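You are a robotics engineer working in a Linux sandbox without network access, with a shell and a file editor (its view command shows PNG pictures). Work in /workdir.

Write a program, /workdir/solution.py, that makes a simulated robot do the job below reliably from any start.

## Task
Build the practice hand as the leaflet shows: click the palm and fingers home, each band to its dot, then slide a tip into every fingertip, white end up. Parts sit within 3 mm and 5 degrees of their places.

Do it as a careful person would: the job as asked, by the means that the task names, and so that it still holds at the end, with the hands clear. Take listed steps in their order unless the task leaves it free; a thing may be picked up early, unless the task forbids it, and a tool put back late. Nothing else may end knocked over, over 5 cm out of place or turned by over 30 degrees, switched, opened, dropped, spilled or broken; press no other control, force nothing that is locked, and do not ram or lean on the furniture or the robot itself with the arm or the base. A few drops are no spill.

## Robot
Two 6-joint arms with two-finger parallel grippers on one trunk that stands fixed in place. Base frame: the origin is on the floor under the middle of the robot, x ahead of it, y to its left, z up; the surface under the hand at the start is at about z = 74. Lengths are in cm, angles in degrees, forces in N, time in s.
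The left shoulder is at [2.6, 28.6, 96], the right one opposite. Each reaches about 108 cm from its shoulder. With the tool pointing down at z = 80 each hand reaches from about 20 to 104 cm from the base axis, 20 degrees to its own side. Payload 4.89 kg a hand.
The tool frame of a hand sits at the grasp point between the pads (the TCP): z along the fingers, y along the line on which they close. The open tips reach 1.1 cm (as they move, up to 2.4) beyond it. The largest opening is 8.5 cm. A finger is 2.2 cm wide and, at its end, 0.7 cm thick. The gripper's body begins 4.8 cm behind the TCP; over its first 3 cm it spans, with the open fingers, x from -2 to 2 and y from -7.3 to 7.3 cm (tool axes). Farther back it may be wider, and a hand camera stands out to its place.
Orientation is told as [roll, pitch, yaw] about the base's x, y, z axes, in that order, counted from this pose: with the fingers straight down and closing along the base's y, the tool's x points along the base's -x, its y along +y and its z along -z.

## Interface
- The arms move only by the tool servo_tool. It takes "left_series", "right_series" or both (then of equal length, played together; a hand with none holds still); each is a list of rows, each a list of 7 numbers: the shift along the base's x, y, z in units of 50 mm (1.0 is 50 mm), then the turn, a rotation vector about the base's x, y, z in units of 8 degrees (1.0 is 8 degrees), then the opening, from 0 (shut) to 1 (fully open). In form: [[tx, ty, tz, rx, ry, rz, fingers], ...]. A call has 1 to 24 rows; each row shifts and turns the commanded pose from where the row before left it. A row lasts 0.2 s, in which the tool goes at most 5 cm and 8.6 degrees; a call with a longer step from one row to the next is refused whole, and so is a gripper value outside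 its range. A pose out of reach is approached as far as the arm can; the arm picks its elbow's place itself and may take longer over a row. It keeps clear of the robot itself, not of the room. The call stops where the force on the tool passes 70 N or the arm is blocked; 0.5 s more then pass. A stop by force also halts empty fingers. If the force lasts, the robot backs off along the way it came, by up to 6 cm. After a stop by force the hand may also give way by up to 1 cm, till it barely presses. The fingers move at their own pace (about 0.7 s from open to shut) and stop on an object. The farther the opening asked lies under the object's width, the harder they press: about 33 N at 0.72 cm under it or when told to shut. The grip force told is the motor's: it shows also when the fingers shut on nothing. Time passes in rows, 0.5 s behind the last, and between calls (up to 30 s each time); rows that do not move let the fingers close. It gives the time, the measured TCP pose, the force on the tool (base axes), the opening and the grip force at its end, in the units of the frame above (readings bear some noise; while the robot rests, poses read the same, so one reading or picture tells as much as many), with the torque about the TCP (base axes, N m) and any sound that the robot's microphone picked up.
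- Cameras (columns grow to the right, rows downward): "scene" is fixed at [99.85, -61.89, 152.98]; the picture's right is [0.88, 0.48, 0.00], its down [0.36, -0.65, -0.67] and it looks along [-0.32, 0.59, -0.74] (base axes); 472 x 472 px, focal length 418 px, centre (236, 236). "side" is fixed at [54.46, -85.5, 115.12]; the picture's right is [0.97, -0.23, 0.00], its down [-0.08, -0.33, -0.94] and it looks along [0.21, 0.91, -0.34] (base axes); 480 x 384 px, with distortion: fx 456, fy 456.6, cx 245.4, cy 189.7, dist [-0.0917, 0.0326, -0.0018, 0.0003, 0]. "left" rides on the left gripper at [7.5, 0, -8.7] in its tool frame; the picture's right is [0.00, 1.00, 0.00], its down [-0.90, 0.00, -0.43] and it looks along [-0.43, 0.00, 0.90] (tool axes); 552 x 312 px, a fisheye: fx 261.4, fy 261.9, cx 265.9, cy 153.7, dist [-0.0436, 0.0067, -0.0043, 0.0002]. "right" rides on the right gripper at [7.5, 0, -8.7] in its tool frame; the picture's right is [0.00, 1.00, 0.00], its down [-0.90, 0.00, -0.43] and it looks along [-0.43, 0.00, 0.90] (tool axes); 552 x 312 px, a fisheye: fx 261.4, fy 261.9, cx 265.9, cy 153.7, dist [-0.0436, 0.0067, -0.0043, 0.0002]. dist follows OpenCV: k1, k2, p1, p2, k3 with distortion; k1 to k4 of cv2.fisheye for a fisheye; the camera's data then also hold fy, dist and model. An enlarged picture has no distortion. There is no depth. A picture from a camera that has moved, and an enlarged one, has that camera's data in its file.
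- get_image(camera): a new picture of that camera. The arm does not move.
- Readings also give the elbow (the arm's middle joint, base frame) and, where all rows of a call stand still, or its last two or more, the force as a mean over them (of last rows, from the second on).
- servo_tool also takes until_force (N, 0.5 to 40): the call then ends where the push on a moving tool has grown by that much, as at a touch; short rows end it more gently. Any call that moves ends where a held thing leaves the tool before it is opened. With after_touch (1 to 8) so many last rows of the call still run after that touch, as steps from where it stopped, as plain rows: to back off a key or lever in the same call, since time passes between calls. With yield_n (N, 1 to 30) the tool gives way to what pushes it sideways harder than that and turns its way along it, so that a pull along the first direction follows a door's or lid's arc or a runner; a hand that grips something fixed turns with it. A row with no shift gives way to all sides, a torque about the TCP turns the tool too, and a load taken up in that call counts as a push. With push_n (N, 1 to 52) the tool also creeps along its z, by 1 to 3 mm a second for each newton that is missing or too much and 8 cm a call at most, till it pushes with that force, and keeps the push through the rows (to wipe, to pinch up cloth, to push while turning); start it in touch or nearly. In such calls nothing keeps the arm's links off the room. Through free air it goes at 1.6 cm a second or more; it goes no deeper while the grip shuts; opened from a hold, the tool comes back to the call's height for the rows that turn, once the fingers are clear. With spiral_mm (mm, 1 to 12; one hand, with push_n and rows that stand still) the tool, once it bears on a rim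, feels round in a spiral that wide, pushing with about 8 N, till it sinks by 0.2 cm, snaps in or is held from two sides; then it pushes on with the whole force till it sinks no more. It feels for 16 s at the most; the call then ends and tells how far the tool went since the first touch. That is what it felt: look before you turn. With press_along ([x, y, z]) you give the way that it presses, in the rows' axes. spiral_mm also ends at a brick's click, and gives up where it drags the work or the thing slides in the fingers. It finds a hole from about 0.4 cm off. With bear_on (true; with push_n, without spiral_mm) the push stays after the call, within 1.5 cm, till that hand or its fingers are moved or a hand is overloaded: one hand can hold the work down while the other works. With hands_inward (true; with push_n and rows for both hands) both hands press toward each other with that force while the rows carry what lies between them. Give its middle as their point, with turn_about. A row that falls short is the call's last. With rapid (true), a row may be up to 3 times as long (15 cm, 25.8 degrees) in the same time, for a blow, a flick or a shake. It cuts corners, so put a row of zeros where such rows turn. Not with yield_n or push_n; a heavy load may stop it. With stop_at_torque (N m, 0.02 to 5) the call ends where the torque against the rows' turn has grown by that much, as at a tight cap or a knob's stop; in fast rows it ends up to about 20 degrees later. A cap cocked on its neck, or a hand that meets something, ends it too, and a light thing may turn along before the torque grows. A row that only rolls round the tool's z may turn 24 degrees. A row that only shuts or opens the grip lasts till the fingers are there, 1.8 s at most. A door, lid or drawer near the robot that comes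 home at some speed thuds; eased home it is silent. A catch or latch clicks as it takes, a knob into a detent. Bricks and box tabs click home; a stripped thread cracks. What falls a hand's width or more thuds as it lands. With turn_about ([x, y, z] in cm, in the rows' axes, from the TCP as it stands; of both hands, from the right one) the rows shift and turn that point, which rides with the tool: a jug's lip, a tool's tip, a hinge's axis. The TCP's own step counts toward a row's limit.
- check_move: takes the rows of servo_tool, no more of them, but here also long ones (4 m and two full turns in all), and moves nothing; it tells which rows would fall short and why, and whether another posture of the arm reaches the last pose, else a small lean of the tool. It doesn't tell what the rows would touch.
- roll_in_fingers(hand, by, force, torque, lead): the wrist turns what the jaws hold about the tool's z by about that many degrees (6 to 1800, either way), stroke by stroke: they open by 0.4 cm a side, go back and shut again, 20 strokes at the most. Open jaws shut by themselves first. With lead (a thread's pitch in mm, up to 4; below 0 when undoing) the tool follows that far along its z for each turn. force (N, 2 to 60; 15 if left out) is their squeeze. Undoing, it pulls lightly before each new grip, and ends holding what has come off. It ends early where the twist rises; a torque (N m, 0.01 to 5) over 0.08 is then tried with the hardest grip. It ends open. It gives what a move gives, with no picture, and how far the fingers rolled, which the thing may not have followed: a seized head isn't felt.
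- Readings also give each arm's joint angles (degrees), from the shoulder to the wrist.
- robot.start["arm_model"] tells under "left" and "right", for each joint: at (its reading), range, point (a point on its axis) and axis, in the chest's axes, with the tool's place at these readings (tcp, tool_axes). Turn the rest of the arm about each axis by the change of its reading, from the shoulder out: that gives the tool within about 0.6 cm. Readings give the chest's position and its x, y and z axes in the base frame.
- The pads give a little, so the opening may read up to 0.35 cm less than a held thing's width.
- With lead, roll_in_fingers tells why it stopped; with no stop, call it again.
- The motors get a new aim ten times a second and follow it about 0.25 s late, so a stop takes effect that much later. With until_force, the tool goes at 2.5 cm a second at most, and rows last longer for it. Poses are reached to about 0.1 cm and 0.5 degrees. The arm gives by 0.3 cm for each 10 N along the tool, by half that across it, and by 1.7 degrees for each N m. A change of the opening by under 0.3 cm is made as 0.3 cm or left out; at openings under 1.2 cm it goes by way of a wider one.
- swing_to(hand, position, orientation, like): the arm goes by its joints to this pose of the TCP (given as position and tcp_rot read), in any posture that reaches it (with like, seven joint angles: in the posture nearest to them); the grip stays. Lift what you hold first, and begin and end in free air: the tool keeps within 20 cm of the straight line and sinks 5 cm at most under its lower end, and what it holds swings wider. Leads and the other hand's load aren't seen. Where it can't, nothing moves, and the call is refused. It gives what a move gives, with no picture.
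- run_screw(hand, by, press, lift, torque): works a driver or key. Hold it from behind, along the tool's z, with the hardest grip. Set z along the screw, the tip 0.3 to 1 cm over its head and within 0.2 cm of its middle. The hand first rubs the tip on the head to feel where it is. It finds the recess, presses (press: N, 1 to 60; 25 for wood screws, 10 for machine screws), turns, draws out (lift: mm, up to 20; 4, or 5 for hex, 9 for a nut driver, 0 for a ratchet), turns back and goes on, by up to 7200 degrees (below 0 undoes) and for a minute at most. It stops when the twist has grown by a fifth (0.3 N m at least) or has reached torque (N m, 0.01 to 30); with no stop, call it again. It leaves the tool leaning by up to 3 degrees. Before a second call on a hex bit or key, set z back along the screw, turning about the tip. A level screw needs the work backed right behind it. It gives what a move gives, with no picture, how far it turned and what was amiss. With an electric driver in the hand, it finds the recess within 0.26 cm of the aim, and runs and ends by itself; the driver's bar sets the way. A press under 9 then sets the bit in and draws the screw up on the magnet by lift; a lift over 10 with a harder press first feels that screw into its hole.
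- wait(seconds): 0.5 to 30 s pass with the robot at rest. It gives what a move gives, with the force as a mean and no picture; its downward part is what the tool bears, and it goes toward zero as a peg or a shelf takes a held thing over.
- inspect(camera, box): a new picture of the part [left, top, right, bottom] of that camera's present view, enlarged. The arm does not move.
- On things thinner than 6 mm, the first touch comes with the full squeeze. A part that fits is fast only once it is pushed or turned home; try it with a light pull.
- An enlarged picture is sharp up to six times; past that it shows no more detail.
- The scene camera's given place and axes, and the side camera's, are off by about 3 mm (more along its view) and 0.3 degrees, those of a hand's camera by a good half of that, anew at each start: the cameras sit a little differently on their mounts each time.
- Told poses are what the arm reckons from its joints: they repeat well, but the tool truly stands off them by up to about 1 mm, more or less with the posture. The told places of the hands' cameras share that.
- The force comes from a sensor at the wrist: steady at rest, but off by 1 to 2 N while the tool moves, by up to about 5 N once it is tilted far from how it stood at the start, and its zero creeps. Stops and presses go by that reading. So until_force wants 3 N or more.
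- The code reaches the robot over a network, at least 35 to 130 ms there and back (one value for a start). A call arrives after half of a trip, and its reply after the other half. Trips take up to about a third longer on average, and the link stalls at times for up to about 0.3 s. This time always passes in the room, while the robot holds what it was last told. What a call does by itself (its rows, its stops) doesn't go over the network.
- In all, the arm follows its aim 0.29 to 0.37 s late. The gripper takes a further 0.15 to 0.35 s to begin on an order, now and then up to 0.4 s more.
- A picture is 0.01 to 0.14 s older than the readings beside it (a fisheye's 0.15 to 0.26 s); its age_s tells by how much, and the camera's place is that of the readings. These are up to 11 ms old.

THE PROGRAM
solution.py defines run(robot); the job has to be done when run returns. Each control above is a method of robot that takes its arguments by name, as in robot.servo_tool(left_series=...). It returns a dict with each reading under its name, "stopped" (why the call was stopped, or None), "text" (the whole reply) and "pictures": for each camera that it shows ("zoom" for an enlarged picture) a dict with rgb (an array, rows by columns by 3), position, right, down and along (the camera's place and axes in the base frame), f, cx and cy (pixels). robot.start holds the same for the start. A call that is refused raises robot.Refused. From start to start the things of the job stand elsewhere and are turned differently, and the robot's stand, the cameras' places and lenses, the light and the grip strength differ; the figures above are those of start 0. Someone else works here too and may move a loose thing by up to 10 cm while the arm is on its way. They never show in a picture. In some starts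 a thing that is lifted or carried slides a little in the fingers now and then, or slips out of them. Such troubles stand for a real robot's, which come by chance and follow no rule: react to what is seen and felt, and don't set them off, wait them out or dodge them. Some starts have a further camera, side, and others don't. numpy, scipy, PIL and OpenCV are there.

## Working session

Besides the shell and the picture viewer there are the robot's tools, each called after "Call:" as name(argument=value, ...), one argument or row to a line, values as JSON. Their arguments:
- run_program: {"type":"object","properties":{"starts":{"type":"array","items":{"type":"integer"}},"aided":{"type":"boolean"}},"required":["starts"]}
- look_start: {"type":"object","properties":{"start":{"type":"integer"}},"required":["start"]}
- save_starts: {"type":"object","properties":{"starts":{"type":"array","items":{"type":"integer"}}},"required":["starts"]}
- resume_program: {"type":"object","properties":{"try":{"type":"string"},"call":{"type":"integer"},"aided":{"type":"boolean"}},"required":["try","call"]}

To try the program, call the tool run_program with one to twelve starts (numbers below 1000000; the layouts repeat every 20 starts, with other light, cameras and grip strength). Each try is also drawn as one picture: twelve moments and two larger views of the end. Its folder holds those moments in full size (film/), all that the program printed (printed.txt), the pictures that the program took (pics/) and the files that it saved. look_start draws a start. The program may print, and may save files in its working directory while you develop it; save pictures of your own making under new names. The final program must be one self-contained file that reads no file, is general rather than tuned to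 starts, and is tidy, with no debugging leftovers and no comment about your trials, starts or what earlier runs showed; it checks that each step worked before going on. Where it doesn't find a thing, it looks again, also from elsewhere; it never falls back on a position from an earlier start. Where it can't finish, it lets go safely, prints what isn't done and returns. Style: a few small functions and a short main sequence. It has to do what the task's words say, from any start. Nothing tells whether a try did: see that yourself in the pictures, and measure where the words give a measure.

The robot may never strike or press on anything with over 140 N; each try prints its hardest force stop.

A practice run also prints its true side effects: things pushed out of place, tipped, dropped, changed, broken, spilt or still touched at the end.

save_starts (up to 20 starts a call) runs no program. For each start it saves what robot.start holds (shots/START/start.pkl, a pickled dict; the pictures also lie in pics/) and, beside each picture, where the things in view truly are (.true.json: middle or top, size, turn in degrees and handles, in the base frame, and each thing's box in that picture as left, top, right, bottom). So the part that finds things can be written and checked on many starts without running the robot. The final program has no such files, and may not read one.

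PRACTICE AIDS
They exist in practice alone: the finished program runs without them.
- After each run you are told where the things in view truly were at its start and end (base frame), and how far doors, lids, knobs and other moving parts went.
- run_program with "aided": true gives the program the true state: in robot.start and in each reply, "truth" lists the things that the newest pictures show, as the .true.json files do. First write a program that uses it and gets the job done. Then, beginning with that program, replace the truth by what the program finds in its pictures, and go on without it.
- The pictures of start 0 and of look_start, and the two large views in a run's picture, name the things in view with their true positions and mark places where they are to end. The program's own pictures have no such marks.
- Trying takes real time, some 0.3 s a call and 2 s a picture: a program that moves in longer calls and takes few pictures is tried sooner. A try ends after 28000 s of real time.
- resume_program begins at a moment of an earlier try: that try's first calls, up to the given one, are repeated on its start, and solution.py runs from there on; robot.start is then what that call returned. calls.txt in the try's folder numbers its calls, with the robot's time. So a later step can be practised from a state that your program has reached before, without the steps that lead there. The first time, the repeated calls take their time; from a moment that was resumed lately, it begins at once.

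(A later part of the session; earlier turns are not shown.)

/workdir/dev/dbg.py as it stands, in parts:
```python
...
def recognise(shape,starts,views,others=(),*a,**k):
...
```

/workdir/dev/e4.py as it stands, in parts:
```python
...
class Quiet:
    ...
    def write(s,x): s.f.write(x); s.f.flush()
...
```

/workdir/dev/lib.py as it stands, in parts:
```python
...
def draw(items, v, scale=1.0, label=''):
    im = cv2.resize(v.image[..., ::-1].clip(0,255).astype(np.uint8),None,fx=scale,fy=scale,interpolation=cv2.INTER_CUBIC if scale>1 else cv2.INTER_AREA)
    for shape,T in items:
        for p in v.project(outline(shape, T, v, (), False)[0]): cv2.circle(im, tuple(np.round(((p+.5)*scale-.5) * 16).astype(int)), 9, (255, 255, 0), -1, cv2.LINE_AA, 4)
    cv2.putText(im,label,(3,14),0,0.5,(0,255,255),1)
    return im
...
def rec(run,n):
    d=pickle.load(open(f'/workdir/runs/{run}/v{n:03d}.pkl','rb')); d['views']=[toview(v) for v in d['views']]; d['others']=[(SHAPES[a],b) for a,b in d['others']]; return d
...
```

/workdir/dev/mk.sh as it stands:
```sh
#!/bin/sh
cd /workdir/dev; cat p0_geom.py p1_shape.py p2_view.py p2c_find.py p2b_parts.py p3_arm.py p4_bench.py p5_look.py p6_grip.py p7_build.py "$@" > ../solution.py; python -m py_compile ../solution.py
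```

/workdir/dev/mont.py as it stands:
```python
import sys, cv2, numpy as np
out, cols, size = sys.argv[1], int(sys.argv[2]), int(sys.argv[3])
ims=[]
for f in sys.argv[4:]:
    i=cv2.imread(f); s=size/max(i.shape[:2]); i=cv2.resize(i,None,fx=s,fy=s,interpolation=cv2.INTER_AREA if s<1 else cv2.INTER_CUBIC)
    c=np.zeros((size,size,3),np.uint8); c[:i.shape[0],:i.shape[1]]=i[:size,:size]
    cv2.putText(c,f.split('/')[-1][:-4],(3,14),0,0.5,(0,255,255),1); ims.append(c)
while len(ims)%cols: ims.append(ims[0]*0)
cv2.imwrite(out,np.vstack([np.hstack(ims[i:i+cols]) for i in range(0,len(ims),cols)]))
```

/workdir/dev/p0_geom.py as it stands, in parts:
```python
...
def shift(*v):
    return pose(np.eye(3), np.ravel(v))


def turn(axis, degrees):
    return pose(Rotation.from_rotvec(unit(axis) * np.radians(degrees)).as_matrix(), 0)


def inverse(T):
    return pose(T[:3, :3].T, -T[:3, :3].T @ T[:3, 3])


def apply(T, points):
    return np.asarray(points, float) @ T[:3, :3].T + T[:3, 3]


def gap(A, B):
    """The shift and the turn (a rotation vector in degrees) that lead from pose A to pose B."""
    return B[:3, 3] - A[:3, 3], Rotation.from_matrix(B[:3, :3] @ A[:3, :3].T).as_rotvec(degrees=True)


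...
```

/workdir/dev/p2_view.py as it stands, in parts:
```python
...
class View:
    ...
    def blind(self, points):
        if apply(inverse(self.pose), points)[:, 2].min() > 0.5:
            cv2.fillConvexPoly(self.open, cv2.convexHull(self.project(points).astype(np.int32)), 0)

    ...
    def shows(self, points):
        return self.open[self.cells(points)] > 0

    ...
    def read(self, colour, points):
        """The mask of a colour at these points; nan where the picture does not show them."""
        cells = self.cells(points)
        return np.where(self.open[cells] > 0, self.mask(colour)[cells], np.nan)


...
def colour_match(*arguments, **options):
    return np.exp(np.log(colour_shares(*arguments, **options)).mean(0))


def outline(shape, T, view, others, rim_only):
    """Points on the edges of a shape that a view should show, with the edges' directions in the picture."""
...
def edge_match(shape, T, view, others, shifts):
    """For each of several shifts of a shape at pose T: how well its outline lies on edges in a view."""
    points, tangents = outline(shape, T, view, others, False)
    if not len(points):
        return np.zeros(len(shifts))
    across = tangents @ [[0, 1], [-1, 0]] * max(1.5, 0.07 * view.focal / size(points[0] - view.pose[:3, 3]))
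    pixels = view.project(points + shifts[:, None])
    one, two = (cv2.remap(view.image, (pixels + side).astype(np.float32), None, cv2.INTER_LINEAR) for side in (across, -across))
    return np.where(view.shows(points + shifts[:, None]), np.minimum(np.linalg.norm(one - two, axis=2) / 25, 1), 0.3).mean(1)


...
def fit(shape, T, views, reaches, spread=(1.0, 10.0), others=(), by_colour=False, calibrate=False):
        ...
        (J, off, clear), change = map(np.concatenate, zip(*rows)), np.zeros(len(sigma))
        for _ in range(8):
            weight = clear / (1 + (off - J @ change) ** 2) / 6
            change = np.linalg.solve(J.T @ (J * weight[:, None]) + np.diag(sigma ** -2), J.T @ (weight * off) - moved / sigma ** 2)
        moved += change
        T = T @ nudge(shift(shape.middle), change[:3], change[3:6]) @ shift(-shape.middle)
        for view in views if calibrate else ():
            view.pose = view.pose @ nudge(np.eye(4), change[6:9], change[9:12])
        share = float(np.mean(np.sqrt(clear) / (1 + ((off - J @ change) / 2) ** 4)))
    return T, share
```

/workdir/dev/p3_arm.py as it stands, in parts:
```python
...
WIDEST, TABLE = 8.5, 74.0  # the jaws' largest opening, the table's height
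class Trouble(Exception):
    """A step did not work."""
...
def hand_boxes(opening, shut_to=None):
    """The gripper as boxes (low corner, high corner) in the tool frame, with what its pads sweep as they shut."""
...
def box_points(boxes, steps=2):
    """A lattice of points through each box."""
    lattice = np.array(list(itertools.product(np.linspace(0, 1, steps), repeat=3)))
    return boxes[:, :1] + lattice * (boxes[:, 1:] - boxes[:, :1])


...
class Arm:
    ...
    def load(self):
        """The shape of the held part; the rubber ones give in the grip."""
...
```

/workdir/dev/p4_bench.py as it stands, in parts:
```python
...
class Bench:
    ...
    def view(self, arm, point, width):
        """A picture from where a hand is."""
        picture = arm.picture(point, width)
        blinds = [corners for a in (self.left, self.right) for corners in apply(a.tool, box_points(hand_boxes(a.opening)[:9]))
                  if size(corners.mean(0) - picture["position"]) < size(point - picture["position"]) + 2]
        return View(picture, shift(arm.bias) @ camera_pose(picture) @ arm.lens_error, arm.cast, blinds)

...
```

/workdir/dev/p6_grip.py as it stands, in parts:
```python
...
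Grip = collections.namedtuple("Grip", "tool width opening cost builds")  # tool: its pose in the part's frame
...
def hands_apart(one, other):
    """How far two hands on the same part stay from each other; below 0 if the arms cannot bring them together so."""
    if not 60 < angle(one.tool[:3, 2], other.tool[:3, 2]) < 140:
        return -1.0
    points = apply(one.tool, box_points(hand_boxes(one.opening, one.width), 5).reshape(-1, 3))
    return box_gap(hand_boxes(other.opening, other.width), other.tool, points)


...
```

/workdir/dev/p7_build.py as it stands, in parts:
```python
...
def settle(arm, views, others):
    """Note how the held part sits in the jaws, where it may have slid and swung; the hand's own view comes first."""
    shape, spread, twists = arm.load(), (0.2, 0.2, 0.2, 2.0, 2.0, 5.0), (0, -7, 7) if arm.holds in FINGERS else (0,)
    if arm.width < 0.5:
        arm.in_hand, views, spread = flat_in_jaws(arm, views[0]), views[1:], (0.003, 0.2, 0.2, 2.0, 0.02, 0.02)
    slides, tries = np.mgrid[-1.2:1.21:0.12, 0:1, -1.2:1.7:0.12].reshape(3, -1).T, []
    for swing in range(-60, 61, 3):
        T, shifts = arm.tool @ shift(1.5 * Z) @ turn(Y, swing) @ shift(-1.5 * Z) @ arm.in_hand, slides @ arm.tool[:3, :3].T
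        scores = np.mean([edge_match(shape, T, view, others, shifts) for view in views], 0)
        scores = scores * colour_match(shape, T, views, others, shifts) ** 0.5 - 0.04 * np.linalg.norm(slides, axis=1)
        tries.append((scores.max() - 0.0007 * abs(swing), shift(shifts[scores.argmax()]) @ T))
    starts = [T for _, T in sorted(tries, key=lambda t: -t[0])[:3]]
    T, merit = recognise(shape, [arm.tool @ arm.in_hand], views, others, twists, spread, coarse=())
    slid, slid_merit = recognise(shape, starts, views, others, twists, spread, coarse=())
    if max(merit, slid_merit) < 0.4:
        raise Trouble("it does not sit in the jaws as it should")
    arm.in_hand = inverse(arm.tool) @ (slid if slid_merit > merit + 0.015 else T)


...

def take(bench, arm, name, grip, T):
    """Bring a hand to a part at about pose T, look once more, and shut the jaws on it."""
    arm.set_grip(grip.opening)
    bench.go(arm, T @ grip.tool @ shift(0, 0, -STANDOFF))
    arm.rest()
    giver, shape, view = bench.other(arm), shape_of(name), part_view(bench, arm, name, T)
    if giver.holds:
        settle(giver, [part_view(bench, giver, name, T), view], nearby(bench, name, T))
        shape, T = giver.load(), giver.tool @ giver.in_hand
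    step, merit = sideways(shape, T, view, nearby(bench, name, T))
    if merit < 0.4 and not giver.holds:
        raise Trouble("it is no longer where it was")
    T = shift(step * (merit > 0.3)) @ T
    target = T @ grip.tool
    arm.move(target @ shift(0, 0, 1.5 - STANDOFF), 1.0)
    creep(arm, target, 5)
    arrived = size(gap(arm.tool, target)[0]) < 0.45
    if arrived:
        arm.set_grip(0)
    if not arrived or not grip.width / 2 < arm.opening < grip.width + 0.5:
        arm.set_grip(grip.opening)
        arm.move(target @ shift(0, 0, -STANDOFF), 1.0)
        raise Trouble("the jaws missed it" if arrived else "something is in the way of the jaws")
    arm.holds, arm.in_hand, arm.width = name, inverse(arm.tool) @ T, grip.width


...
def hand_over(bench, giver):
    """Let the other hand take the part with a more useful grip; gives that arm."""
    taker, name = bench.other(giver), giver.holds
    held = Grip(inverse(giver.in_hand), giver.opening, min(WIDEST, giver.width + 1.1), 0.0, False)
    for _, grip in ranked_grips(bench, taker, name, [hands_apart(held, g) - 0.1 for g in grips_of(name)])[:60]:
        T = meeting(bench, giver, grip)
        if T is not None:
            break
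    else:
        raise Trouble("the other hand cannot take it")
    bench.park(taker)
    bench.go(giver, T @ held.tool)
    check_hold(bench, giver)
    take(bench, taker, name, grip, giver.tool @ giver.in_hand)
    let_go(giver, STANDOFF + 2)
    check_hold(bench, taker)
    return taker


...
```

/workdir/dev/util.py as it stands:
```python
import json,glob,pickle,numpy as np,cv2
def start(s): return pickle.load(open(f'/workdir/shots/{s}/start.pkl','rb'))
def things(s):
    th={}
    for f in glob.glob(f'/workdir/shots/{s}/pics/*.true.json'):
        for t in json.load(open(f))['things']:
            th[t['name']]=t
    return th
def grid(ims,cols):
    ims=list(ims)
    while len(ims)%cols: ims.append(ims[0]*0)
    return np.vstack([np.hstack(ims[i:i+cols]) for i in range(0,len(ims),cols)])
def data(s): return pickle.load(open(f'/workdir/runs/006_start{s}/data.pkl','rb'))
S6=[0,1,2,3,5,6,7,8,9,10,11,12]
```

```bash
cd /workdir/dev; cat dbg.py e4.py lib.py show.sh t_s.py t_p.py
```

```text
# ================================================================ development hooks
import pickle, time as _time, traceback
np.set_printoptions(precision=2, suppress=True, linewidth=170)
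def rpy(T): return Rotation.from_matrix(T[:3,:3]).as_euler('xyz',degrees=True)
def draw(items, v, name, others=()):
    im = v.image[..., ::-1].clip(0,255).astype(np.uint8).copy(); im[v.open==0]=im[v.open==0]//2+60
    for shape,T in items:
        for p in v.project(outline(shape, T, v, others, False)[0]): cv2.circle(im, tuple(np.round(p * 16).astype(int)), 9, (255, 255, 0), -1, cv2.LINE_AA, 4)
    cv2.imwrite(name+'.jpg',im)
TN={'palm':'practice palm','cuff':'gold wrist cuff','thumb':'practice thumb','stand':'hand stand'}
import sys
CNT=[0]; B=[]
_init=Bench.__init__
def init(self,robot): _init(self,robot); B.append(self)
Bench.__init__=init
_recognise=recognise; _play=Arm.play; _note=Arm.note
def tag(): return '/'.join(f.name for f in traceback.extract_stack() if f.name in('pick','take','check_hold','hand_over','measure','insert','click_home','check_built','recover','put_down','follow_stand','push','examine','survey','verify','seat','press','creep','find_stand','sideways','settle'))
def recognise(shape,starts,views,others=(),*a,**k):
    T,m=_recognise(shape,starts,views,others,*a,**k); t=tag()
    if T is not None and not('survey' in t or 'find_stand' in t):
        CNT[0]+=1; d=gap(starts[0]@shift(shape.middle),T@shift(shape.middle))
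        print(f'[{CNT[0]}] {t} merit {m:.2f} moved {d[0]} {d[1]}',[a.opening for a in (B[0].left,B[0].right) if a.holds])
        if 'examine' not in t:
            nm={id(v.corners):k for k,v in SHAPES.items()}
            pickle.dump(dict(tag=t,name=nm[id(shape.corners)],squash=(shape.edges,shape.triangles),starts=starts,T=T,merit=m,others=[(nm[id(a.corners)],b) for a,b in others],tools={a.side:(a.tool,a.opening) for a in (B[0].left,B[0].right)},views=[dict(v.__dict__,masks={},image=v.image.round().astype(np.uint8)) for v in views]),open(f'v{CNT[0]:03d}.pkl','wb'))
            for i,v in enumerate(views): draw([(shape,T)],v,f'v{CNT[0]:03d}_{i}',others)
    return T,m
def play(self,rows,**o):
    before=self.tool; r=_play(self,rows,**o)
    if o or r or (not np.any(np.array(rows)[:,:6]) and self.grip==0):
        x=self.reply['text']; extra=' | '.join(l for l in x.split('\n') if not l.startswith(('left_','right_','chest','time','left joints','right joints')))
        print(f"  t{self.reply['time']:.0f} {tag()} {self.side} {len(rows)} {o} went {gap(before,self.tool)[0]} at {self.tool[:3,3]} F {self.force} open {self.opening} {self.reply[self.side+'_gripper_force']} {extra[:200].replace('the force on the tool changed by as much as was asked; the commanded pose now lies on the row','FORCE')}")
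    return r
Arm.play=play

def _tinit(self,*a):
    Exception.__init__(self,*a); b=B[0] if B else None
    if b: pickle.dump(dict(places=b.places,built=b.built,arms={x.side:{k:v for k,v in x.__dict__.items() if k not in('robot','lens','reply')} for x in (b.left,b.right)}),open(f'state{CNT[0]:03d}.pkl','wb'))
Trouble.__init__=_tinit
_install=install; _run=run
def install(b,n): print('=====',n); return _install(b,n)
class Quiet:
    def __init__(s): s.f=open('log.txt','w')
    def write(s,x): s.f.write(x); s.f.flush()
    def flush(s): pass
def run(robot):
    out=sys.stdout; sys.stdout=Quiet()
    try: _run(robot)
    except Exception: traceback.print_exc(file=sys.stdout)
    sys.stdout=out; L=open('log.txt').read().split('\n')
    print(' | '.join(l[:110] for l in L if l and not l.startswith(('[',' ','=')))[:600], '| built',len(B[0].built))
"""everything in final form, for offline work"""
for f in ('p0_geom','p1_shape','p2_view','p2c_find','p2b_parts','p3_arm','p4_bench','p5_look','p6_grip','p7_build'): exec(open(f'/workdir/dev/{f}.py').read())
import pickle,time
from util import *
np.set_printoptions(precision=3, suppress=True, linewidth=160)
def draw(items, v, scale=1.0, label=''):
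    im = cv2.resize(v.image[..., ::-1].clip(0,255).astype(np.uint8),None,fx=scale,fy=scale,interpolation=cv2.INTER_CUBIC if scale>1 else cv2.INTER_AREA)
    for shape,T in items:
        for p in v.project(outline(shape, T, v, (), False)[0]): cv2.circle(im, tuple(np.round(((p+.5)*scale-.5) * 16).astype(int)), 9, (255, 255, 0), -1, cv2.LINE_AA, 4)
    cv2.putText(im,label,(3,14),0,0.5,(0,255,255),1)
    return im
def rpy(T): return Rotation.from_matrix(T[:3,:3]).as_euler('xyz',degrees=True)
def views6(s,names,side='L'):
    e,cast,_=pickle.load(open('/workdir/dev/cal6.pkl','rb'))[s][side]; d=data(s)[0]
    return [View(d[n],camera_pose(d[n])@e,cast) for n in names if n in d]
S9=[4,13,14,15,16,17,18,19]
def toview(d):
    v=View.__new__(View); v.__dict__.update(d); v.image=v.image.astype(np.float32); v.masks={}; return v
def load9(s):
    L,P=pickle.load(open(f'/workdir/runs/009_start{s}/views.pkl','rb')); return [[toview(d) for d in vs] for vs in L],P
class FakeRobot:
    def __init__(s,n): s.start=start(n)
def rec(run,n):
    d=pickle.load(open(f'/workdir/runs/{run}/v{n:03d}.pkl','rb')); d['views']=[toview(v) for v in d['views']]; d['others']=[(SHAPES[a],b) for a,b in d['others']]; return d
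def state(run,n):
    d=pickle.load(open(f'/workdir/runs/{run}/state{n:03d}.pkl','rb')); b=Bench(FakeRobot(0)); b.places,b.built=d['places'],d['built']
    for a in (b.left,b.right): a.__dict__.update(d['arms'][a.side])
    return b
#!/bin/sh
# show.sh run from to
sed -n "\#$2#,\#$3#p" /workdir/runs/$1/log.txt | sed -e "s/, 'press_along': \[0, 0, -1\]//; s/array//g; s/'s line, as far along as the tool got//; s/build_in/B/; s/until_force/u/; s/\['stopped'.*//; s/measure/m/; s/sideways\(.*\) \[[-0. ]*\] /sw\1 /" | cut -c1-160
from lib import *
import types,sys,re
for run in sys.argv[2:]:
    L=open(f'/workdir/runs/{run}/log.txt').read().split('\n')
    for i,l in enumerate(L):
        if 'insert/measure/settle' in l and 'settle' not in L[i-1] and 'push' not in L[i-3]:
            n=int(l[1:].split(']')[0]); d=rec(run,n)
            if not re.search(sys.argv[1],d['name']): continue
            side=min(d['tools'],key=lambda k:size(d['tools'][k][0][:3,3]-d['T'][:3,3])); V=sorted(d['views'],key=lambda v:size(v.pose[:3,3]-d['T'][:3,3])); tool,op=d['tools'][side]
            arm=types.SimpleNamespace(tool=tool,opening=op,width=.17 if d['name']=='tip' else 2,in_hand=inverse(tool)@d['starts'][0],holds='tip' if d['name']=='tip' else d['name']); arm.load=lambda:Arm.load(arm)
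            t=time.time(); settle(arm,V,d['others']); t=time.time()-t; T=tool@arm.in_hand; m=recognise(arm.load(),[T],V[d['name']=='tip':],d['others'],spread=(.001,.01),coarse=())[1]; e=gap(d['T'],T)
            out=f"{run[9:]} {n} {d['name']} {t:.1f}s {size(e[0]):.2f}/{size(e[1]):.1f} {m:.2f} |"; H=arm.in_hand
            for dx,dz,sw in ((.5,0,0),(0,.6,0),(0,-.6,0),(0,0,12),(.3,.3,-20)):
                arm.in_hand=shift(dx,0,dz+1.8)@turn(Y,sw)@shift(0,0,-1.8)@H
                try: settle(arm,V,d['others']); e=gap(H,arm.in_hand); out+=f' {size(e[0]):.2f}/{size(e[1]):.0f}' if size(e[0])>.06 or size(e[1])>1.5 else ' .'
                except Trouble: out+=' X'
            print(out,flush=True)
from lib import *
import sys
P=pickle.load(open('places20.pkl','rb'))
for s in sorted(P) if len(sys.argv)<2 else map(int,sys.argv[1:]):
    b=Bench(FakeRobot(s)); b.places=dict(P[s]); line=f'{s:2d} '; t=time.time()
    for n in ['cuff','palm',*FINGERS,*TIPS]:
        if n in TIPS: n=next_tip(b)
        sc,arm,g=best_pick(b,n); G,base,_=goal_of(b,n)
        if g is None: line+=f'{n}:NONE '; del b.places[n]
        else:
            T=b.places[n]@g.tool; r=b.room(hand_boxes(g.opening,g.width),T,b.obstacles(but=[n])); del b.places[n]
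            line+=f'{n[:3]}:{arm.side[0]}'+(f'(w{g.width:.1f} r{r:.2f})' if r<.5 else '')
            for k in range(4):
                m=build_merit(b,arm,n,g.tool,g.width,b.obstacles())
                if m: line+=f' {m:.2f}'+(f'/{angle(g.tool[:3,2],-Z):.0f}' if angle(g.tool[:3,2],-Z)>1 else '')+' | '; break
                arm.holds,arm.in_hand,arm.opening=n,inverse(g.tool),g.width; tk=b.other(arm); held=g._replace(opening=min(8.5,g.width+1.1)); ok=None
                for _,h in ranked_grips(b,tk,n,[hands_apart(held,x)-.1 for x in grips_of(n)])[:60]:
                    ok=meeting(b,arm,h)
                    if ok is not None: break
                arm.holds=None
                if ok is None: line+=' NOMEET '; break
                line+=f'>{tk.side[0]}({hands_apart(held,h):.1f},z{ok[2,3]-74:.0f})'; arm,g=tk,h
        b.places[n]=G; b.built[n]=base
    print(line,round(time.time()-t),flush=True)
```

```bash
cd /workdir/dev; sed -n '/===== palm/,/===== thumb/p' ../runs/018_start21/log.txt | cut -c1-200 | head -90; python mont.py ../v/a.jpg 3 420 ../runs/018_start21/v03[3-8]_0.jpg
```

```text
===== palm
[32] pick/examine merit 0.78 moved [ 0.   -0.01  0.02] [ 0.18 -0.11 -0.12] []
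[33] pick/take/sideways merit 0.80 moved [-0.03  0.02  0.04] [-0.  0.  0.] []
  t302 pick/take/creep left 12 {'until_force': 5} went [-0.52  0.5  -3.28] at [77.72 52.33 78.16] F [1.4 0.3 1.6] open 6.48 0.0 
  t305 pick/take left 2 {} went [0.05 0.02 0.03] at [77.77 52.35 78.19] F [0.7 0.  4. ] open 4.28 33.6 
[34] pick/check_hold/sideways merit 0.58 moved [ 0.07  0.01 -0.13] [-0. -0. -0.] [4.28]
[35] hand_over/check_hold/sideways merit 0.27 moved [ 0.11 -0.1   0.2 ] [0. 0. 0.] [4.28]
[36] hand_over/check_hold/settle merit 0.20 moved [ 0.05  0.12 -0.03] [ 2.36 -1.13  0.19] [4.28]
[37] hand_over/check_hold/settle merit 0.38 moved [ 0.05  0.08 -0.14] [ 1.37 -0.64 -0.15] [4.28]
palm: it does not sit in the jaws as it should
[38] recover/follow_stand merit 0.78 moved [-0.    0.01 -0.02] [-0.    0.   -0.05] [4.28]
[39] hand_over/check_hold/sideways merit 0.29 moved [0.07 0.01 0.17] [0. 0. 0.] [4.28]
[40] hand_over/check_hold/settle merit 0.34 moved [ 0.09 -0.13  0.13] [ 0.67  0.6  -0.21] [4.28]
[41] hand_over/check_hold/settle merit 0.31 moved [ 0.12 -0.03  0.09] [-0.34 -0.93  1.1 ] [4.28]
palm: it does not sit in the jaws as it should
[42] recover/follow_stand merit 0.78 moved [ 0.01  0.01 -0.01] [-0.    0.    0.03] [4.28]
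[43] hand_over/check_hold/sideways merit 0.27 moved [0.05 0.07 0.12] [ 0. -0. -0.] [4.28]
[44] hand_over/check_hold/settle merit 0.30 moved [ 0.03 -0.02  0.06] [ 0.76 -0.24 -0.59] [4.28]
[45] hand_over/check_hold/settle merit 0.34 moved [ 0.03  0.02 -0.05] [ 0.77 -0.26 -0.3 ] [4.28]
palm: it does not sit in the jaws as it should
  t372 recover/put_down/creep left 23 {'until_force': 4} went [ 0.06  0.09 -0.16] at [60.29  9.05 80.67] F [ 1.3  0.1 -1.4] open 4.28 33.9 stopped in row 3 (left hand): FORCE's line, as far along as t
[46] recover/follow_stand merit 0.71 moved [ 0.04 -0.06  0.  ] [ 0.    0.   -0.13] []
[47] pick/examine merit 0.89 moved [ 0.02 -0.   -0.01] [ 0.01  0.11 -0.01] []
[48] pick/take/sideways merit 0.89 moved [0.03 0.08 0.06] [-0.  0.  0.] []
  t453 pick/take/creep left 12 {'until_force': 5} went [-0.02  0.17 -3.48] at [60.33 10.34 76.9 ] F [1.4 0.2 0.3] open 6.41 0.1 
  t455 pick/take left 2 {} went [0.02 0.06 0.06] at [60.35 10.4  76.96] F [1.4 0.7 3. ] open 4.25 34.8 
[49] pick/check_hold/sideways merit 0.54 moved [ 0.02  0.   -0.03] [-0.  0.  0.] [4.25]
[50] hand_over/check_hold/sideways merit 0.59 moved [ 0.02 -0.1  -0.03] [-0.  0. -0.] [4.25]
[51] hand_over/take/settle merit 0.72 moved [ 0.05 -0.1   0.02] [-0.48  0.37  0.42] [4.25]
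[52] hand_over/take/settle merit 0.72 moved [ 0.05 -0.1   0.02] [-0.48  0.37  0.42] [4.25]
[53] hand_over/take/sideways merit 0.77 moved [ 0.02 -0.03  0.04] [ 0. -0. -0.] [4.25]
  t481 hand_over/take/creep right 12 {'until_force': 5} went [-0.06  2.5  -2.36] at [59.24  0.97 85.88] F [-0.4  1.8 -3.1] open 4.64 0.0 
  t483 hand_over/take right 2 {} went [0.07 0.   0.07] at [59.31  0.97 85.95] F [-0.4  0.9 -0.7] open 3.1 40.5 
[54] hand_over/check_hold/sideways merit 0.75 moved [-0.08  0.17 -0.05] [-0. -0.  0.] [2.52]
  t494 insert right 18 {} went [3.09 3.1  1.85] at [62.4   4.1  87.66] F [-0.5  0.7 -1.7] open 0.0 30.1 stopped in row 7 (right hand): the held thing left the tool; the commanded pose is now the measu
palm: the right hand did not get to its place (stopped in row 7 (right hand): the held thing left the tool; the commanded pose is now the measured one)
[55] recover/follow_stand merit 0.69 moved [ 0.01 -0.01  0.01] [ 0.    0.   -0.17] []
[56] pick/examine merit 0.66 moved [ 0.02 -0.01 -0.06] [-0.1  -0.2  -0.08] []
[57] pick/take/sideways merit 0.73 moved [-0.01  0.02 -0.01] [-0.  0.  0.] []
  t579 pick/take/creep right 12 {'until_force': 5} went [ 0.05  0.03 -3.43] at [60.43  7.78 82.78] F [-0.2 -0.2  0.1] open 4.61 0.0 
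  t580 pick/take right 2 {} went [0.   0.   0.07] at [60.43  7.78 82.85] F [-0.1  0.   2.2] open 2.52 40.8 
[58] pick/check_hold/sideways merit 0.67 moved [ 0.01  0.   -0.05] [-0.  0. -0.] [2.52]
[59] insert/measure/sideways merit 0.75 moved [-0.06  0.05  0.07] [-0.  0.  0.] [2.52]
[60] insert/measure/sideways merit 0.79 moved [ 0.04  0.02 -0.  ] [-0. -0.  0.] [2.52]
[61] insert/measure/settle merit 0.74 moved [ 0.08 -0.05 -0.01] [-0.08  0.1  -0.  ] [2.52]
[62] insert/measure/settle merit 0.74 moved [ 0.08 -0.05 -0.01] [-0.09  0.09 -0.  ] [2.52]
  t602 insert/creep right 21 {'until_force': 4} went [ 6.12  0.01 -0.42] at [73.36  9.27 89.74] F [-0.7 -0.3 -1.9] open 3.1 40.3 
[63] insert/measure/sideways merit 0.85 moved [-0.05  0.05  0.04] [-0.  0.  0.] [3.1]
[64] insert/measure/sideways merit 0.82 moved [0.01 0.03 0.02] [-0.  0.  0.] [3.1]
[65] insert/measure/settle merit 0.75 moved [ 0.02 -0.01 -0.02] [-0.02  0.07 -0.13] [3.1]
[66] insert/measure/settle merit 0.75 moved [ 0.02 -0.01 -0.02] [-0.02  0.07 -0.13] [3.1]
  t610 insert right 24 {'until_force': 4} went [-0.05 -0.05 -2.99] at [73.3   9.24 86.77] F [-0.4 -0.1 -0.1] open 3.1 40.8 stopped in row 24 (right hand): FORCE's line, as far along as the tool got
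  t613 insert/push right 8 {'push_n': 10, 'press_along': [0, 0, -1]} went [ 0.01  0.01 -0.01] at [73.31  9.25 86.76] F [-1.7 -0.9  8.7] open 3.1 40.3 
  t615 click_home/push right 8 {'push_n': 24, 'press_along': [0, 0, -1]} went [ 0.    0.03 -0.02] at [73.31  9.28 86.74] F [-4.3 -2.6 22.6] open 3.1 40.4 
  t617 click_home/push right 8 {'push_n': 30, 'press_along': [0, 0, -1]} went [-0.05  0.02 -0.11] at [73.26  9.3  86.63] F [-5.1 -3.1 28.2] open 3.1 40.8 heard: snap
[67] check_built/sideways merit 0.86 moved [-0.05  0.05  0.05] [0. 0. 0.] []
[68] check_built/sideways merit 0.84 moved [0.03 0.03 0.01] [-0.  0.  0.] []
[69] check_built merit 0.73 moved [-0.01  0.03  0.06] [-0.02 -0.03  0.25] []
===== thumb
```

View /workdir/v/a.jpg

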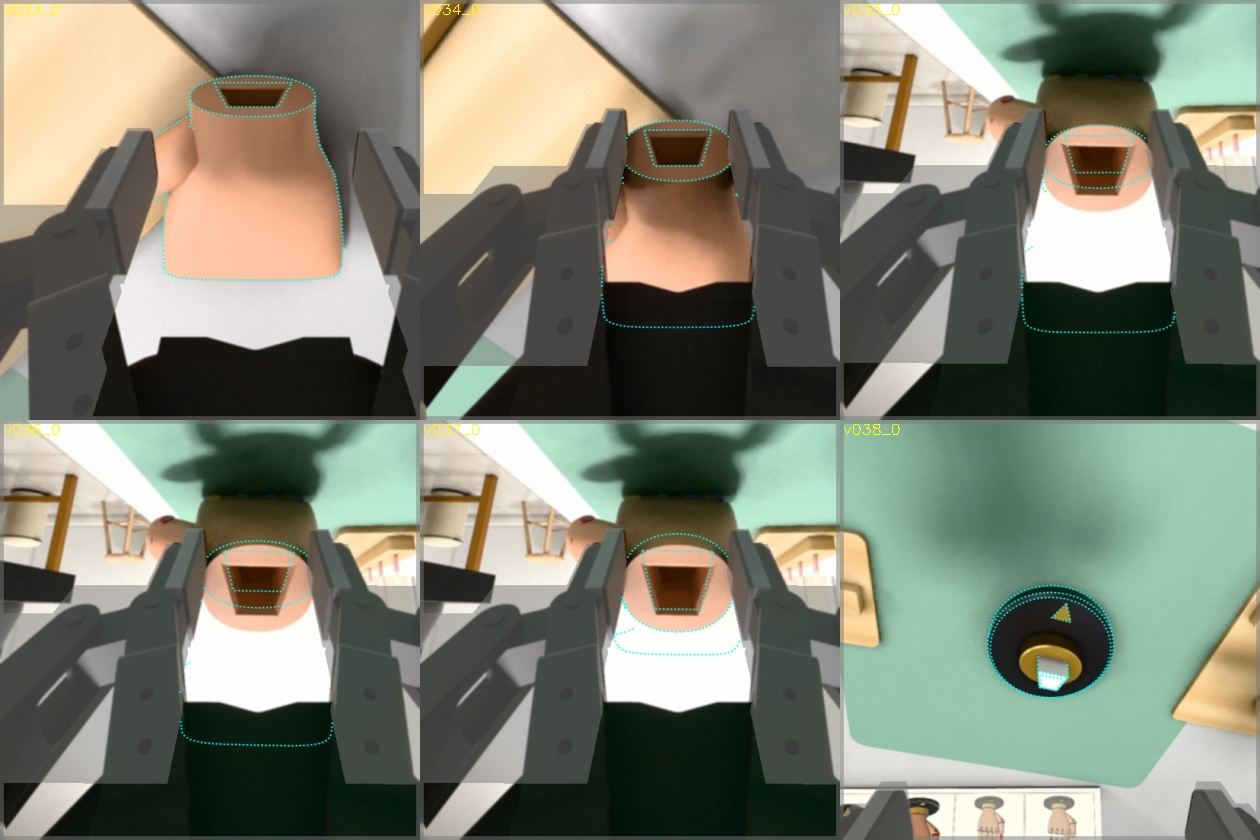

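```bash
cd /workdir/dev; cat > t_l.py <<'E'
from lib import *
import types
for n in (36,40,44):
    d=rec('018_start21',n); V=d['views']; tool,op=d['tools']['left']
    blinds=[c for c in apply(tool,box_points(hand_boxes(op)[:9]))]
    for c in blinds: V[0].blind(c)
    arm=types.SimpleNamespace(tool=tool,opening=op,width=5.25,in_hand=inverse(tool)@d['starts'][0],holds='palm'); arm.load=lambda:Arm.load(arm)
    shape=arm.load(); slides=np.mgrid[-1.2:1.21:0.12,0:1,-1.2:1.7:0.12].reshape(3,-1).T; ims=[]
    print('in hand',arm.in_hand[:3,3],arm.in_hand[:3,2],'gravity',tool[:3,:3].T@-Z)
    for swing in range(-90,91,10):
        T,shifts=arm.tool@shift(1.5*Z)@turn(Y,swing)@shift(-1.5*Z)@arm.in_hand,slides@arm.tool[:3,:3].T
        e=edge_match(shape,T,V[0],(),shifts); c=colour_match(shape,T,V,(),shifts); s=e*c**.5-.04*np.linalg.norm(slides,axis=1); k=s.argmax()
        T2,m=recognise(shape,[shift(shifts[k])@T],V,(),(0,),(0.2,0.2,0.2,2,2,5),coarse=())
        print(swing,f'{e[k]:.2f} {c[k]:.2f} {s[k]:.2f}',slides[k],len(outline(shape,shift(shifts[k])@T,V[0],(),False)[0]),f'{m:.2f}')
        if abs(swing)>=40 and n==36: ims.append(draw([(shape,T2)],V[0],300/V[0].image.shape[0],str(swing))[:300,:300])
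    if n==36: cv2.imwrite('../v/a.jpg',np.vstack([np.hstack(ims[i:i+4]) for i in (0,4,8)]))
    break
E
python t_l.py
```

```text
in hand [ 0.023 -0.069  1.075] [-1.     0.005 -0.008] gravity [0.714 0.004 0.7  ]
-90 0.75 0.41 0.42 [-1.2   0.   -0.48] 15 1.00
-80 0.98 0.33 0.52 [-1.08  0.   -0.36] 19 0.76
-70 0.99 0.37 0.56 [-1.08  0.    0.  ] 23 0.67
-60 0.95 0.39 0.57 [-0.6  0.   0. ] 26 0.52
-50 0.96 0.37 0.53 [-0.84  0.    0.96] 29 0.50
-40 0.90 0.51 0.60 [-0.48  0.    1.08] 29 0.46
-30 0.62 0.45 0.41 [0.12 0.   0.  ] 54 0.44
-20 0.80 0.35 0.45 [0.  0.  0.6] 93 0.44
-10 0.67 0.44 0.40 [-1.08  0.    0.36] 139 0.35
0 0.68 0.46 0.45 [-0.12  0.   -0.12] 123 0.34
10 0.77 0.30 0.39 [-0.12  0.   -0.72] 137 0.49
20 0.73 0.21 0.32 [-0.36  0.   -0.24] 152 0.45
30 0.56 0.50 0.38 [-0.12  0.   -0.36] 181 0.37
40 0.64 0.62 0.50 [-0.24  0.   -0.12] 169 0.38
50 0.71 0.61 0.50 [-1.2  0.   0.6] 150 0.32
60 0.75 0.64 0.55 [-1.08  0.    0.36] 166 0.40
70 0.72 0.53 0.47 [-1.2   0.    0.24] 189 0.53
80 0.84 0.39 0.49 [-0.36  0.   -0.72] 193 0.81
90 0.58 0.29 0.27 [-0.96  0.   -0.48] 210 0.41
```

View /workdir/v/a.jpg

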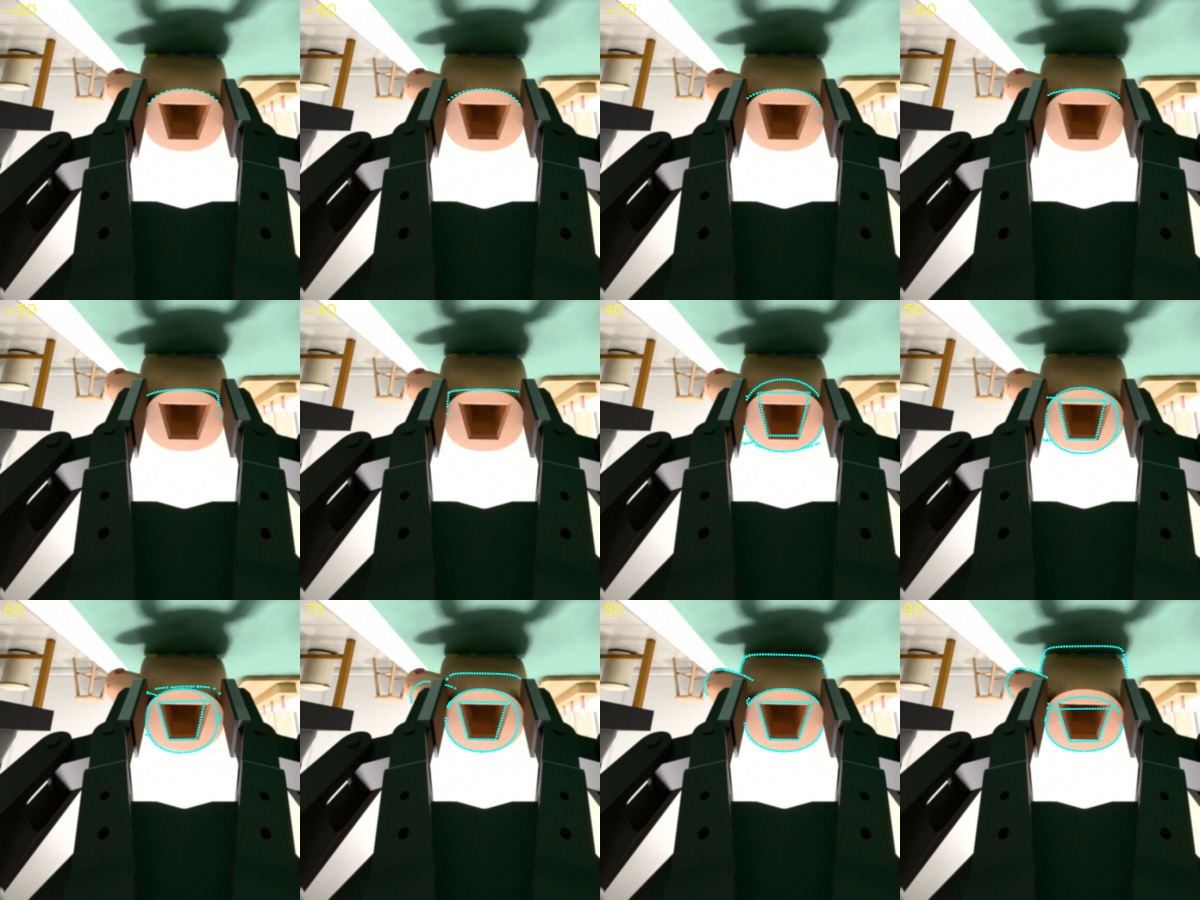

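```bash
cd /workdir/runs; for r in 016_* 017_* 018_*; do echo "== $r"; [ -f $r/log.txt ] && sed -n '/===== palm/,/===== thumb/p' $r/log.txt | grep -E "hand_over/(check_hold|take)/(settle|sideways)|pick/take left|pick/take right|^palm" | sed -e 's/hand_over/ho/; s/check_hold/ch/' | cut -c1-110 | head -5; done
```

```text
== 016_start2
  t218 pick/take left 2 {} went [ 0.02 -0.01  0.07] at [65.59 36.66 78.43] F [-1.9  0.4  2.9] open 4.49 26.7 
[19] ho/ch/sideways merit 0.62 moved [ 0.03 -0.11 -0.11] [-0. -0. -0.] [4.49]
[20] ho/take/sideways merit 0.73 moved [-0.03  0.04 -0.14] [ 0.  0. -0.] [4.49]
[21] ho/ch/sideways merit 0.67 moved [ 0.    0.04 -0.11] [ 0.  0. -0.] [2.59]
== 016_start3
  t226 pick/take left 2 {} went [0.02 0.01 0.04] at [72.94 35.55 83.7 ] F [-0.5  0.1  2. ] open 2.6 33.6 
== 016_start8
  t218 pick/take left 2 {} went [ 0.01 -0.01  0.08] at [75.69 19.55 78.33] F [-0.4  0.8  1.3] open 4.36 32.0 
[19] ho/ch/sideways merit 0.60 moved [ 0.04 -0.23 -0.1 ] [-0.  0.  0.] [4.36]
[20] ho/take/sideways merit 0.62 moved [ 0.21 -0.24  0.15] [ 0. -0.  0.] [4.36]
[21] ho/ch/sideways merit 0.58 moved [0.05 0.02 0.01] [ 0. -0.  0.] [2.56]
== 017_start10
  t224 pick/take left 2 {} went [ 0.01 -0.01  0.05] at [80.63 22.82 77.8 ] F [-0.2 -0.8  1.2] open 4.4 26.2 
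[18] ho/ch/sideways merit 0.74 moved [-0.08 -0.04 -0.18] [0. 0. 0.] [4.4]
[19] ho/take/sideways merit 0.35 moved [ 0.07 -0.21 -0.13] [ 0. -0.  0.] [4.4]
palm: it is no longer where it was
[22] ho/ch/sideways merit 0.52 moved [-0.04 -0.13 -0.34] [ 0.  0. -0.] [4.4]
== 017_start14
  t223 pick/take left 2 {} went [ 0.02 -0.05  0.05] at [68.44 44.4  77.85] F [0.  0.3 3.3] open 4.39 25.8 
[18] ho/ch/sideways merit 0.61 moved [-0.06  0.02 -0.01] [-0. -0. -0.] [4.39]
[19] ho/take/sideways merit 0.71 moved [ 0.19 -0.14  0.16] [-0.  0. -0.] [4.39]
[20] ho/ch/sideways merit 0.71 moved [-0.02  0.15 -0.03] [-0.  0. -0.] [2.63]
== 017_start23
  t222 pick/take left 2 {} went [-0.01  0.    0.08] at [73.01 35.6  83.79] F [-0.4  0.4  3. ] open 2.59 35.2 
== 017_start5
  t221 pick/take left 2 {} went [0.   0.02 0.05] at [80.44 27.41 77.86] F [0.3 0.  3.4] open 4.39 28.3 
[18] ho/ch/sideways merit 0.57 moved [ 0.19 -0.01  0.01] [-0. -0.  0.] [4.39]
[19] ho/take/sideways merit 0.71 moved [ 0.24 -0.21  0.25] [-0.  0.  0.] [4.39]
[20] ho/ch/sideways merit 0.74 moved [-0.03  0.11 -0.07] [-0. -0. -0.] [2.65]
== 018_start21
  t305 pick/take left 2 {} went [0.05 0.02 0.03] at [77.77 52.35 78.19] F [0.7 0.  4. ] open 4.28 33.6 
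[35] ho/ch/sideways merit 0.27 moved [ 0.11 -0.1   0.2 ] [0. 0. 0.] [4.28]
[36] ho/ch/settle merit 0.20 moved [ 0.05  0.12 -0.03] [ 2.36 -1.13  0.19] [4.28]
[37] ho/ch/settle merit 0.38 moved [ 0.05  0.08 -0.14] [ 1.37 -0.64 -0.15] [4.28]
palm: it does not sit in the jaws as it should
== 018_start26
  t222 pick/take left 2 {} went [0.   0.01 0.05] at [72.44 27.66 78.57] F [0.6 1.6 3.2] open 4.48 26.1 
[18] ho/ch/sideways merit 0.32 moved [-0.03 -0.16 -0.08] [-0. -0. -0.] [4.48]
[19] ho/ch/settle merit 0.23 moved [-0.03 -0.05  0.02] [-1.21  0.29 -0.53] [4.48]
[20] ho/ch/settle merit 0.44 moved [ 0.12 -0.05  0.03] [-0.06  0.44  2.09] [4.48]
[21] ho/take/settle merit 0.29 moved [ 0.05 -0.1  -0.02] [-0.18  0.35  0.15] [4.48]
== 018_start29
  t220 pick/take left 2 {} went [-0.05  0.    0.07] at [75.28 28.43 77.72] F [-3.  -0.4  3.1] open 4.44 27.6 
[18] ho/ch/sideways merit 0.60 moved [-0.    0.06 -0.09] [-0.  0.  0.] [4.41]
[19] ho/take/settle merit 0.56 moved [ 0.04 -0.11 -0.08] [0.08 0.41 0.13] [4.41]
[20] ho/take/settle merit 0.64 moved [ 0.04 -0.14  0.06] [-0.29  1.52  1.27] [4.41]
[21] ho/take/sideways merit 0.74 moved [-0.08  0.11 -0.08] [ 0. -0. -0.] [4.41]
== 018_start30
  t306 pick/take left 2 {} went [ 0.   -0.02  0.05] at [80.51 22.76 77.78] F [-0.7  0.1  3.7] open 4.48 23.3 
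[26] ho/ch/sideways merit 0.57 moved [-0.14  0.1  -0.  ] [ 0. -0. -0.] [4.48]
[27] ho/take/settle merit 0.72 moved [-0.04  0.04 -0.04] [-0.33 -0.58 -0.27] [4.48]
[28] ho/take/settle merit 0.72 moved [-0.04  0.04 -0.04] [-0.33 -0.58 -0.27] [4.48]
[29] ho/take/sideways merit 0.70 moved [ 0.22 -0.13  0.19] [0. 0. 0.] [4.48]
== 018_start32
  t242 pick/take left 2 {} went [0.03 0.02 0.04] at [69.72 49.38 77.46] F [ 0.4 -0.2  0.9] open 4.4 27.4 
[22] ho/ch/sideways merit 0.51 moved [ 0.05 -0.06 -0.01] [-0. -0. -0.] [4.4]
[23] ho/take/settle merit 0.56 moved [ 0.03 -0.07  0.03] [-0.41 -0.61 -1.63] [4.4]
[24] ho/take/settle merit 0.61 moved [-0.05 -0.2   0.11] [-1.09  0.48 -0.75] [4.4]
[25] ho/take/sideways merit 0.71 moved [-0.16  0.16 -0.12] [-0. -0.  0.] [4.4]
== 018_start38
  t226 pick/take left 2 {} went [-0.04 -0.03  0.09] at [86.08 21.77 77.15] F [ 1.3 -0.1 -0.5] open 4.45 28.5 
[18] ho/ch/sideways merit 0.52 moved [-0.07 -0.03  0.16] [ 0. -0. -0.] [4.45]
[19] ho/take/settle merit 0.54 moved [-0.03 -0.09  0.05] [-0.22  0.83 -1.26] [4.45]
[20] ho/take/settle merit 0.54 moved [ 0.03 -0.01  0.07] [-0.26  1.17 -1.07] [4.45]
[21] ho/take/sideways merit 0.64 moved [ 0.2  -0.06  0.27] [ 0. -0.  0.] [4.45]
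```

```bash
cd /workdir/dev; python - <<'E'
import re
def sub(f,a,b):
    s=open(f).read(); assert s.count(a)==1,(f,a,s.count(a)); open(f,'w').write(s.replace(a,b))
sub('p2_view.py',"""    return np.where(view.shows(points + shifts[:, None]), np.minimum(np.linalg.norm(one - two, axis=2) / 25, 1), 0.3).mean(1)
""","""    contrast = np.where(view.shows(points + shifts[:, None]), np.minimum(np.linalg.norm(one - two, axis=2) / 25, 1), 0.3)
    return (contrast.sum(1) + 6) / (len(points) + 20)
""")
sub('p2_view.py',"""        share = float(np.mean(np.sqrt(clear) / (1 + ((off - J @ change) / 2) ** 4)))
""","""        share = float(np.sum(np.sqrt(clear) / (1 + ((off - J @ change) / 2) ** 4)) / max(len(off), 30))
""")
sub('p7_build.py',"range(-60, 61, 3)","range(-90, 91, 3)")
sub('p7_build.py',"""def take(bench, arm, name, grip, T):""","""def present_grip(arm):
    return Grip(inverse(arm.in_hand), arm.opening, min(WIDEST, arm.width + 1.1), 0.0, False)


def take(bench, arm, name, grip, T):""")
sub('p7_build.py',"""        shape, T = giver.load(), giver.tool @ giver.in_hand
""","""        shape, T = giver.load(), giver.tool @ giver.in_hand
        if hands_apart(present_grip(giver), grip) < -0.1:
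            raise Trouble("it has shifted in the jaws")
""")
sub('p7_build.py',"""    held = Grip(inverse(giver.in_hand), giver.opening, min(WIDEST, giver.width + 1.1), 0.0, False)
    for _, grip""","""    held = present_grip(giver)
    for _, grip""")
E
cat > t_l.py <<'E'
from lib import *
import types
ims=[]
for n in (36,40,44):
    d=rec('018_start21',n); V=d['views']; tool,op=d['tools']['left']
    for c in apply(tool,box_points(hand_boxes(op)[:9])): V[0].blind(c)
    arm=types.SimpleNamespace(tool=tool,opening=op,width=5.25,in_hand=inverse(tool)@d['starts'][0],holds='palm'); arm.load=lambda:Arm.load(arm)
    H=arm.in_hand; t=time.time(); settle(arm,V,()); print(time.time()-t,gap(H,arm.in_hand))
    ims.append(draw([(arm.load(),tool@arm.in_hand)],V[0],400/V[0].image.shape[0])[:399,:399])
cv2.imwrite('../v/a.jpg',np.hstack(ims))
E
python t_l.py; timeout 500 python t_s.py 'tip|index|palm|cuff' 018_start30 | head -30
```

```text
30 10 cuff 1.1s 0.00/0.1 0.83 | . . . . .
30 14 cuff 1.9s 0.00/0.0 0.90 | . . . . .
30 18 cuff 1.8s 0.00/0.0 0.91 | . . . . .
30 33 palm 2.4s 0.00/0.0 0.74 | . 0.10/0 . . .
30 37 palm 2.0s 0.00/0.0 0.74 | . . . . .
30 41 palm 2.2s 0.00/0.0 0.76 | . . . . .
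30 80 index 1.4s 0.00/0.0 0.89 | . . . . .
30 84 index 2.0s 0.00/0.0 0.87 | . . . . .Traceback (most recent call last):
  File "/workdir/dev/t_l.py", line 8, in <module>
    H=arm.in_hand; t=time.time(); settle(arm,V,()); print(time.time()-t,gap(H,arm.in_hand))
                                  ~~~~~~^^^^^^^^^^
  File "<string>", line 53, in settle
lib.Trouble: it does not sit in the jaws as it should
numpy/_core/fromnumeric.py:3860: RuntimeWarning: Mean of empty slice.
  return _methods._mean(a, axis=axis, dtype=dtype,
numpy/_core/_methods.py:144: RuntimeWarning: invalid value encountered in scalar divide
  ret = ret.dtype.type(ret / rcount)
Traceback (most recent call last):
  File "/workdir/dev/t_s.py", line 11, in <module>
    t=time.time(); settle(arm,V,d['others']); t=time.time()-t; T=tool@arm.in_hand; m=recognise(arm.load(),[T],V[d['name']=='tip':],d['others'],spread=(.001,.01),coarse=())[1]; e=gap(d['T'],T)
                   ~~~~~~^^^^^^^^^^^^^^^^^^^
  File "<string>", line 53, in settle
lib.Trouble: it does not sit in the jaws as it should
```

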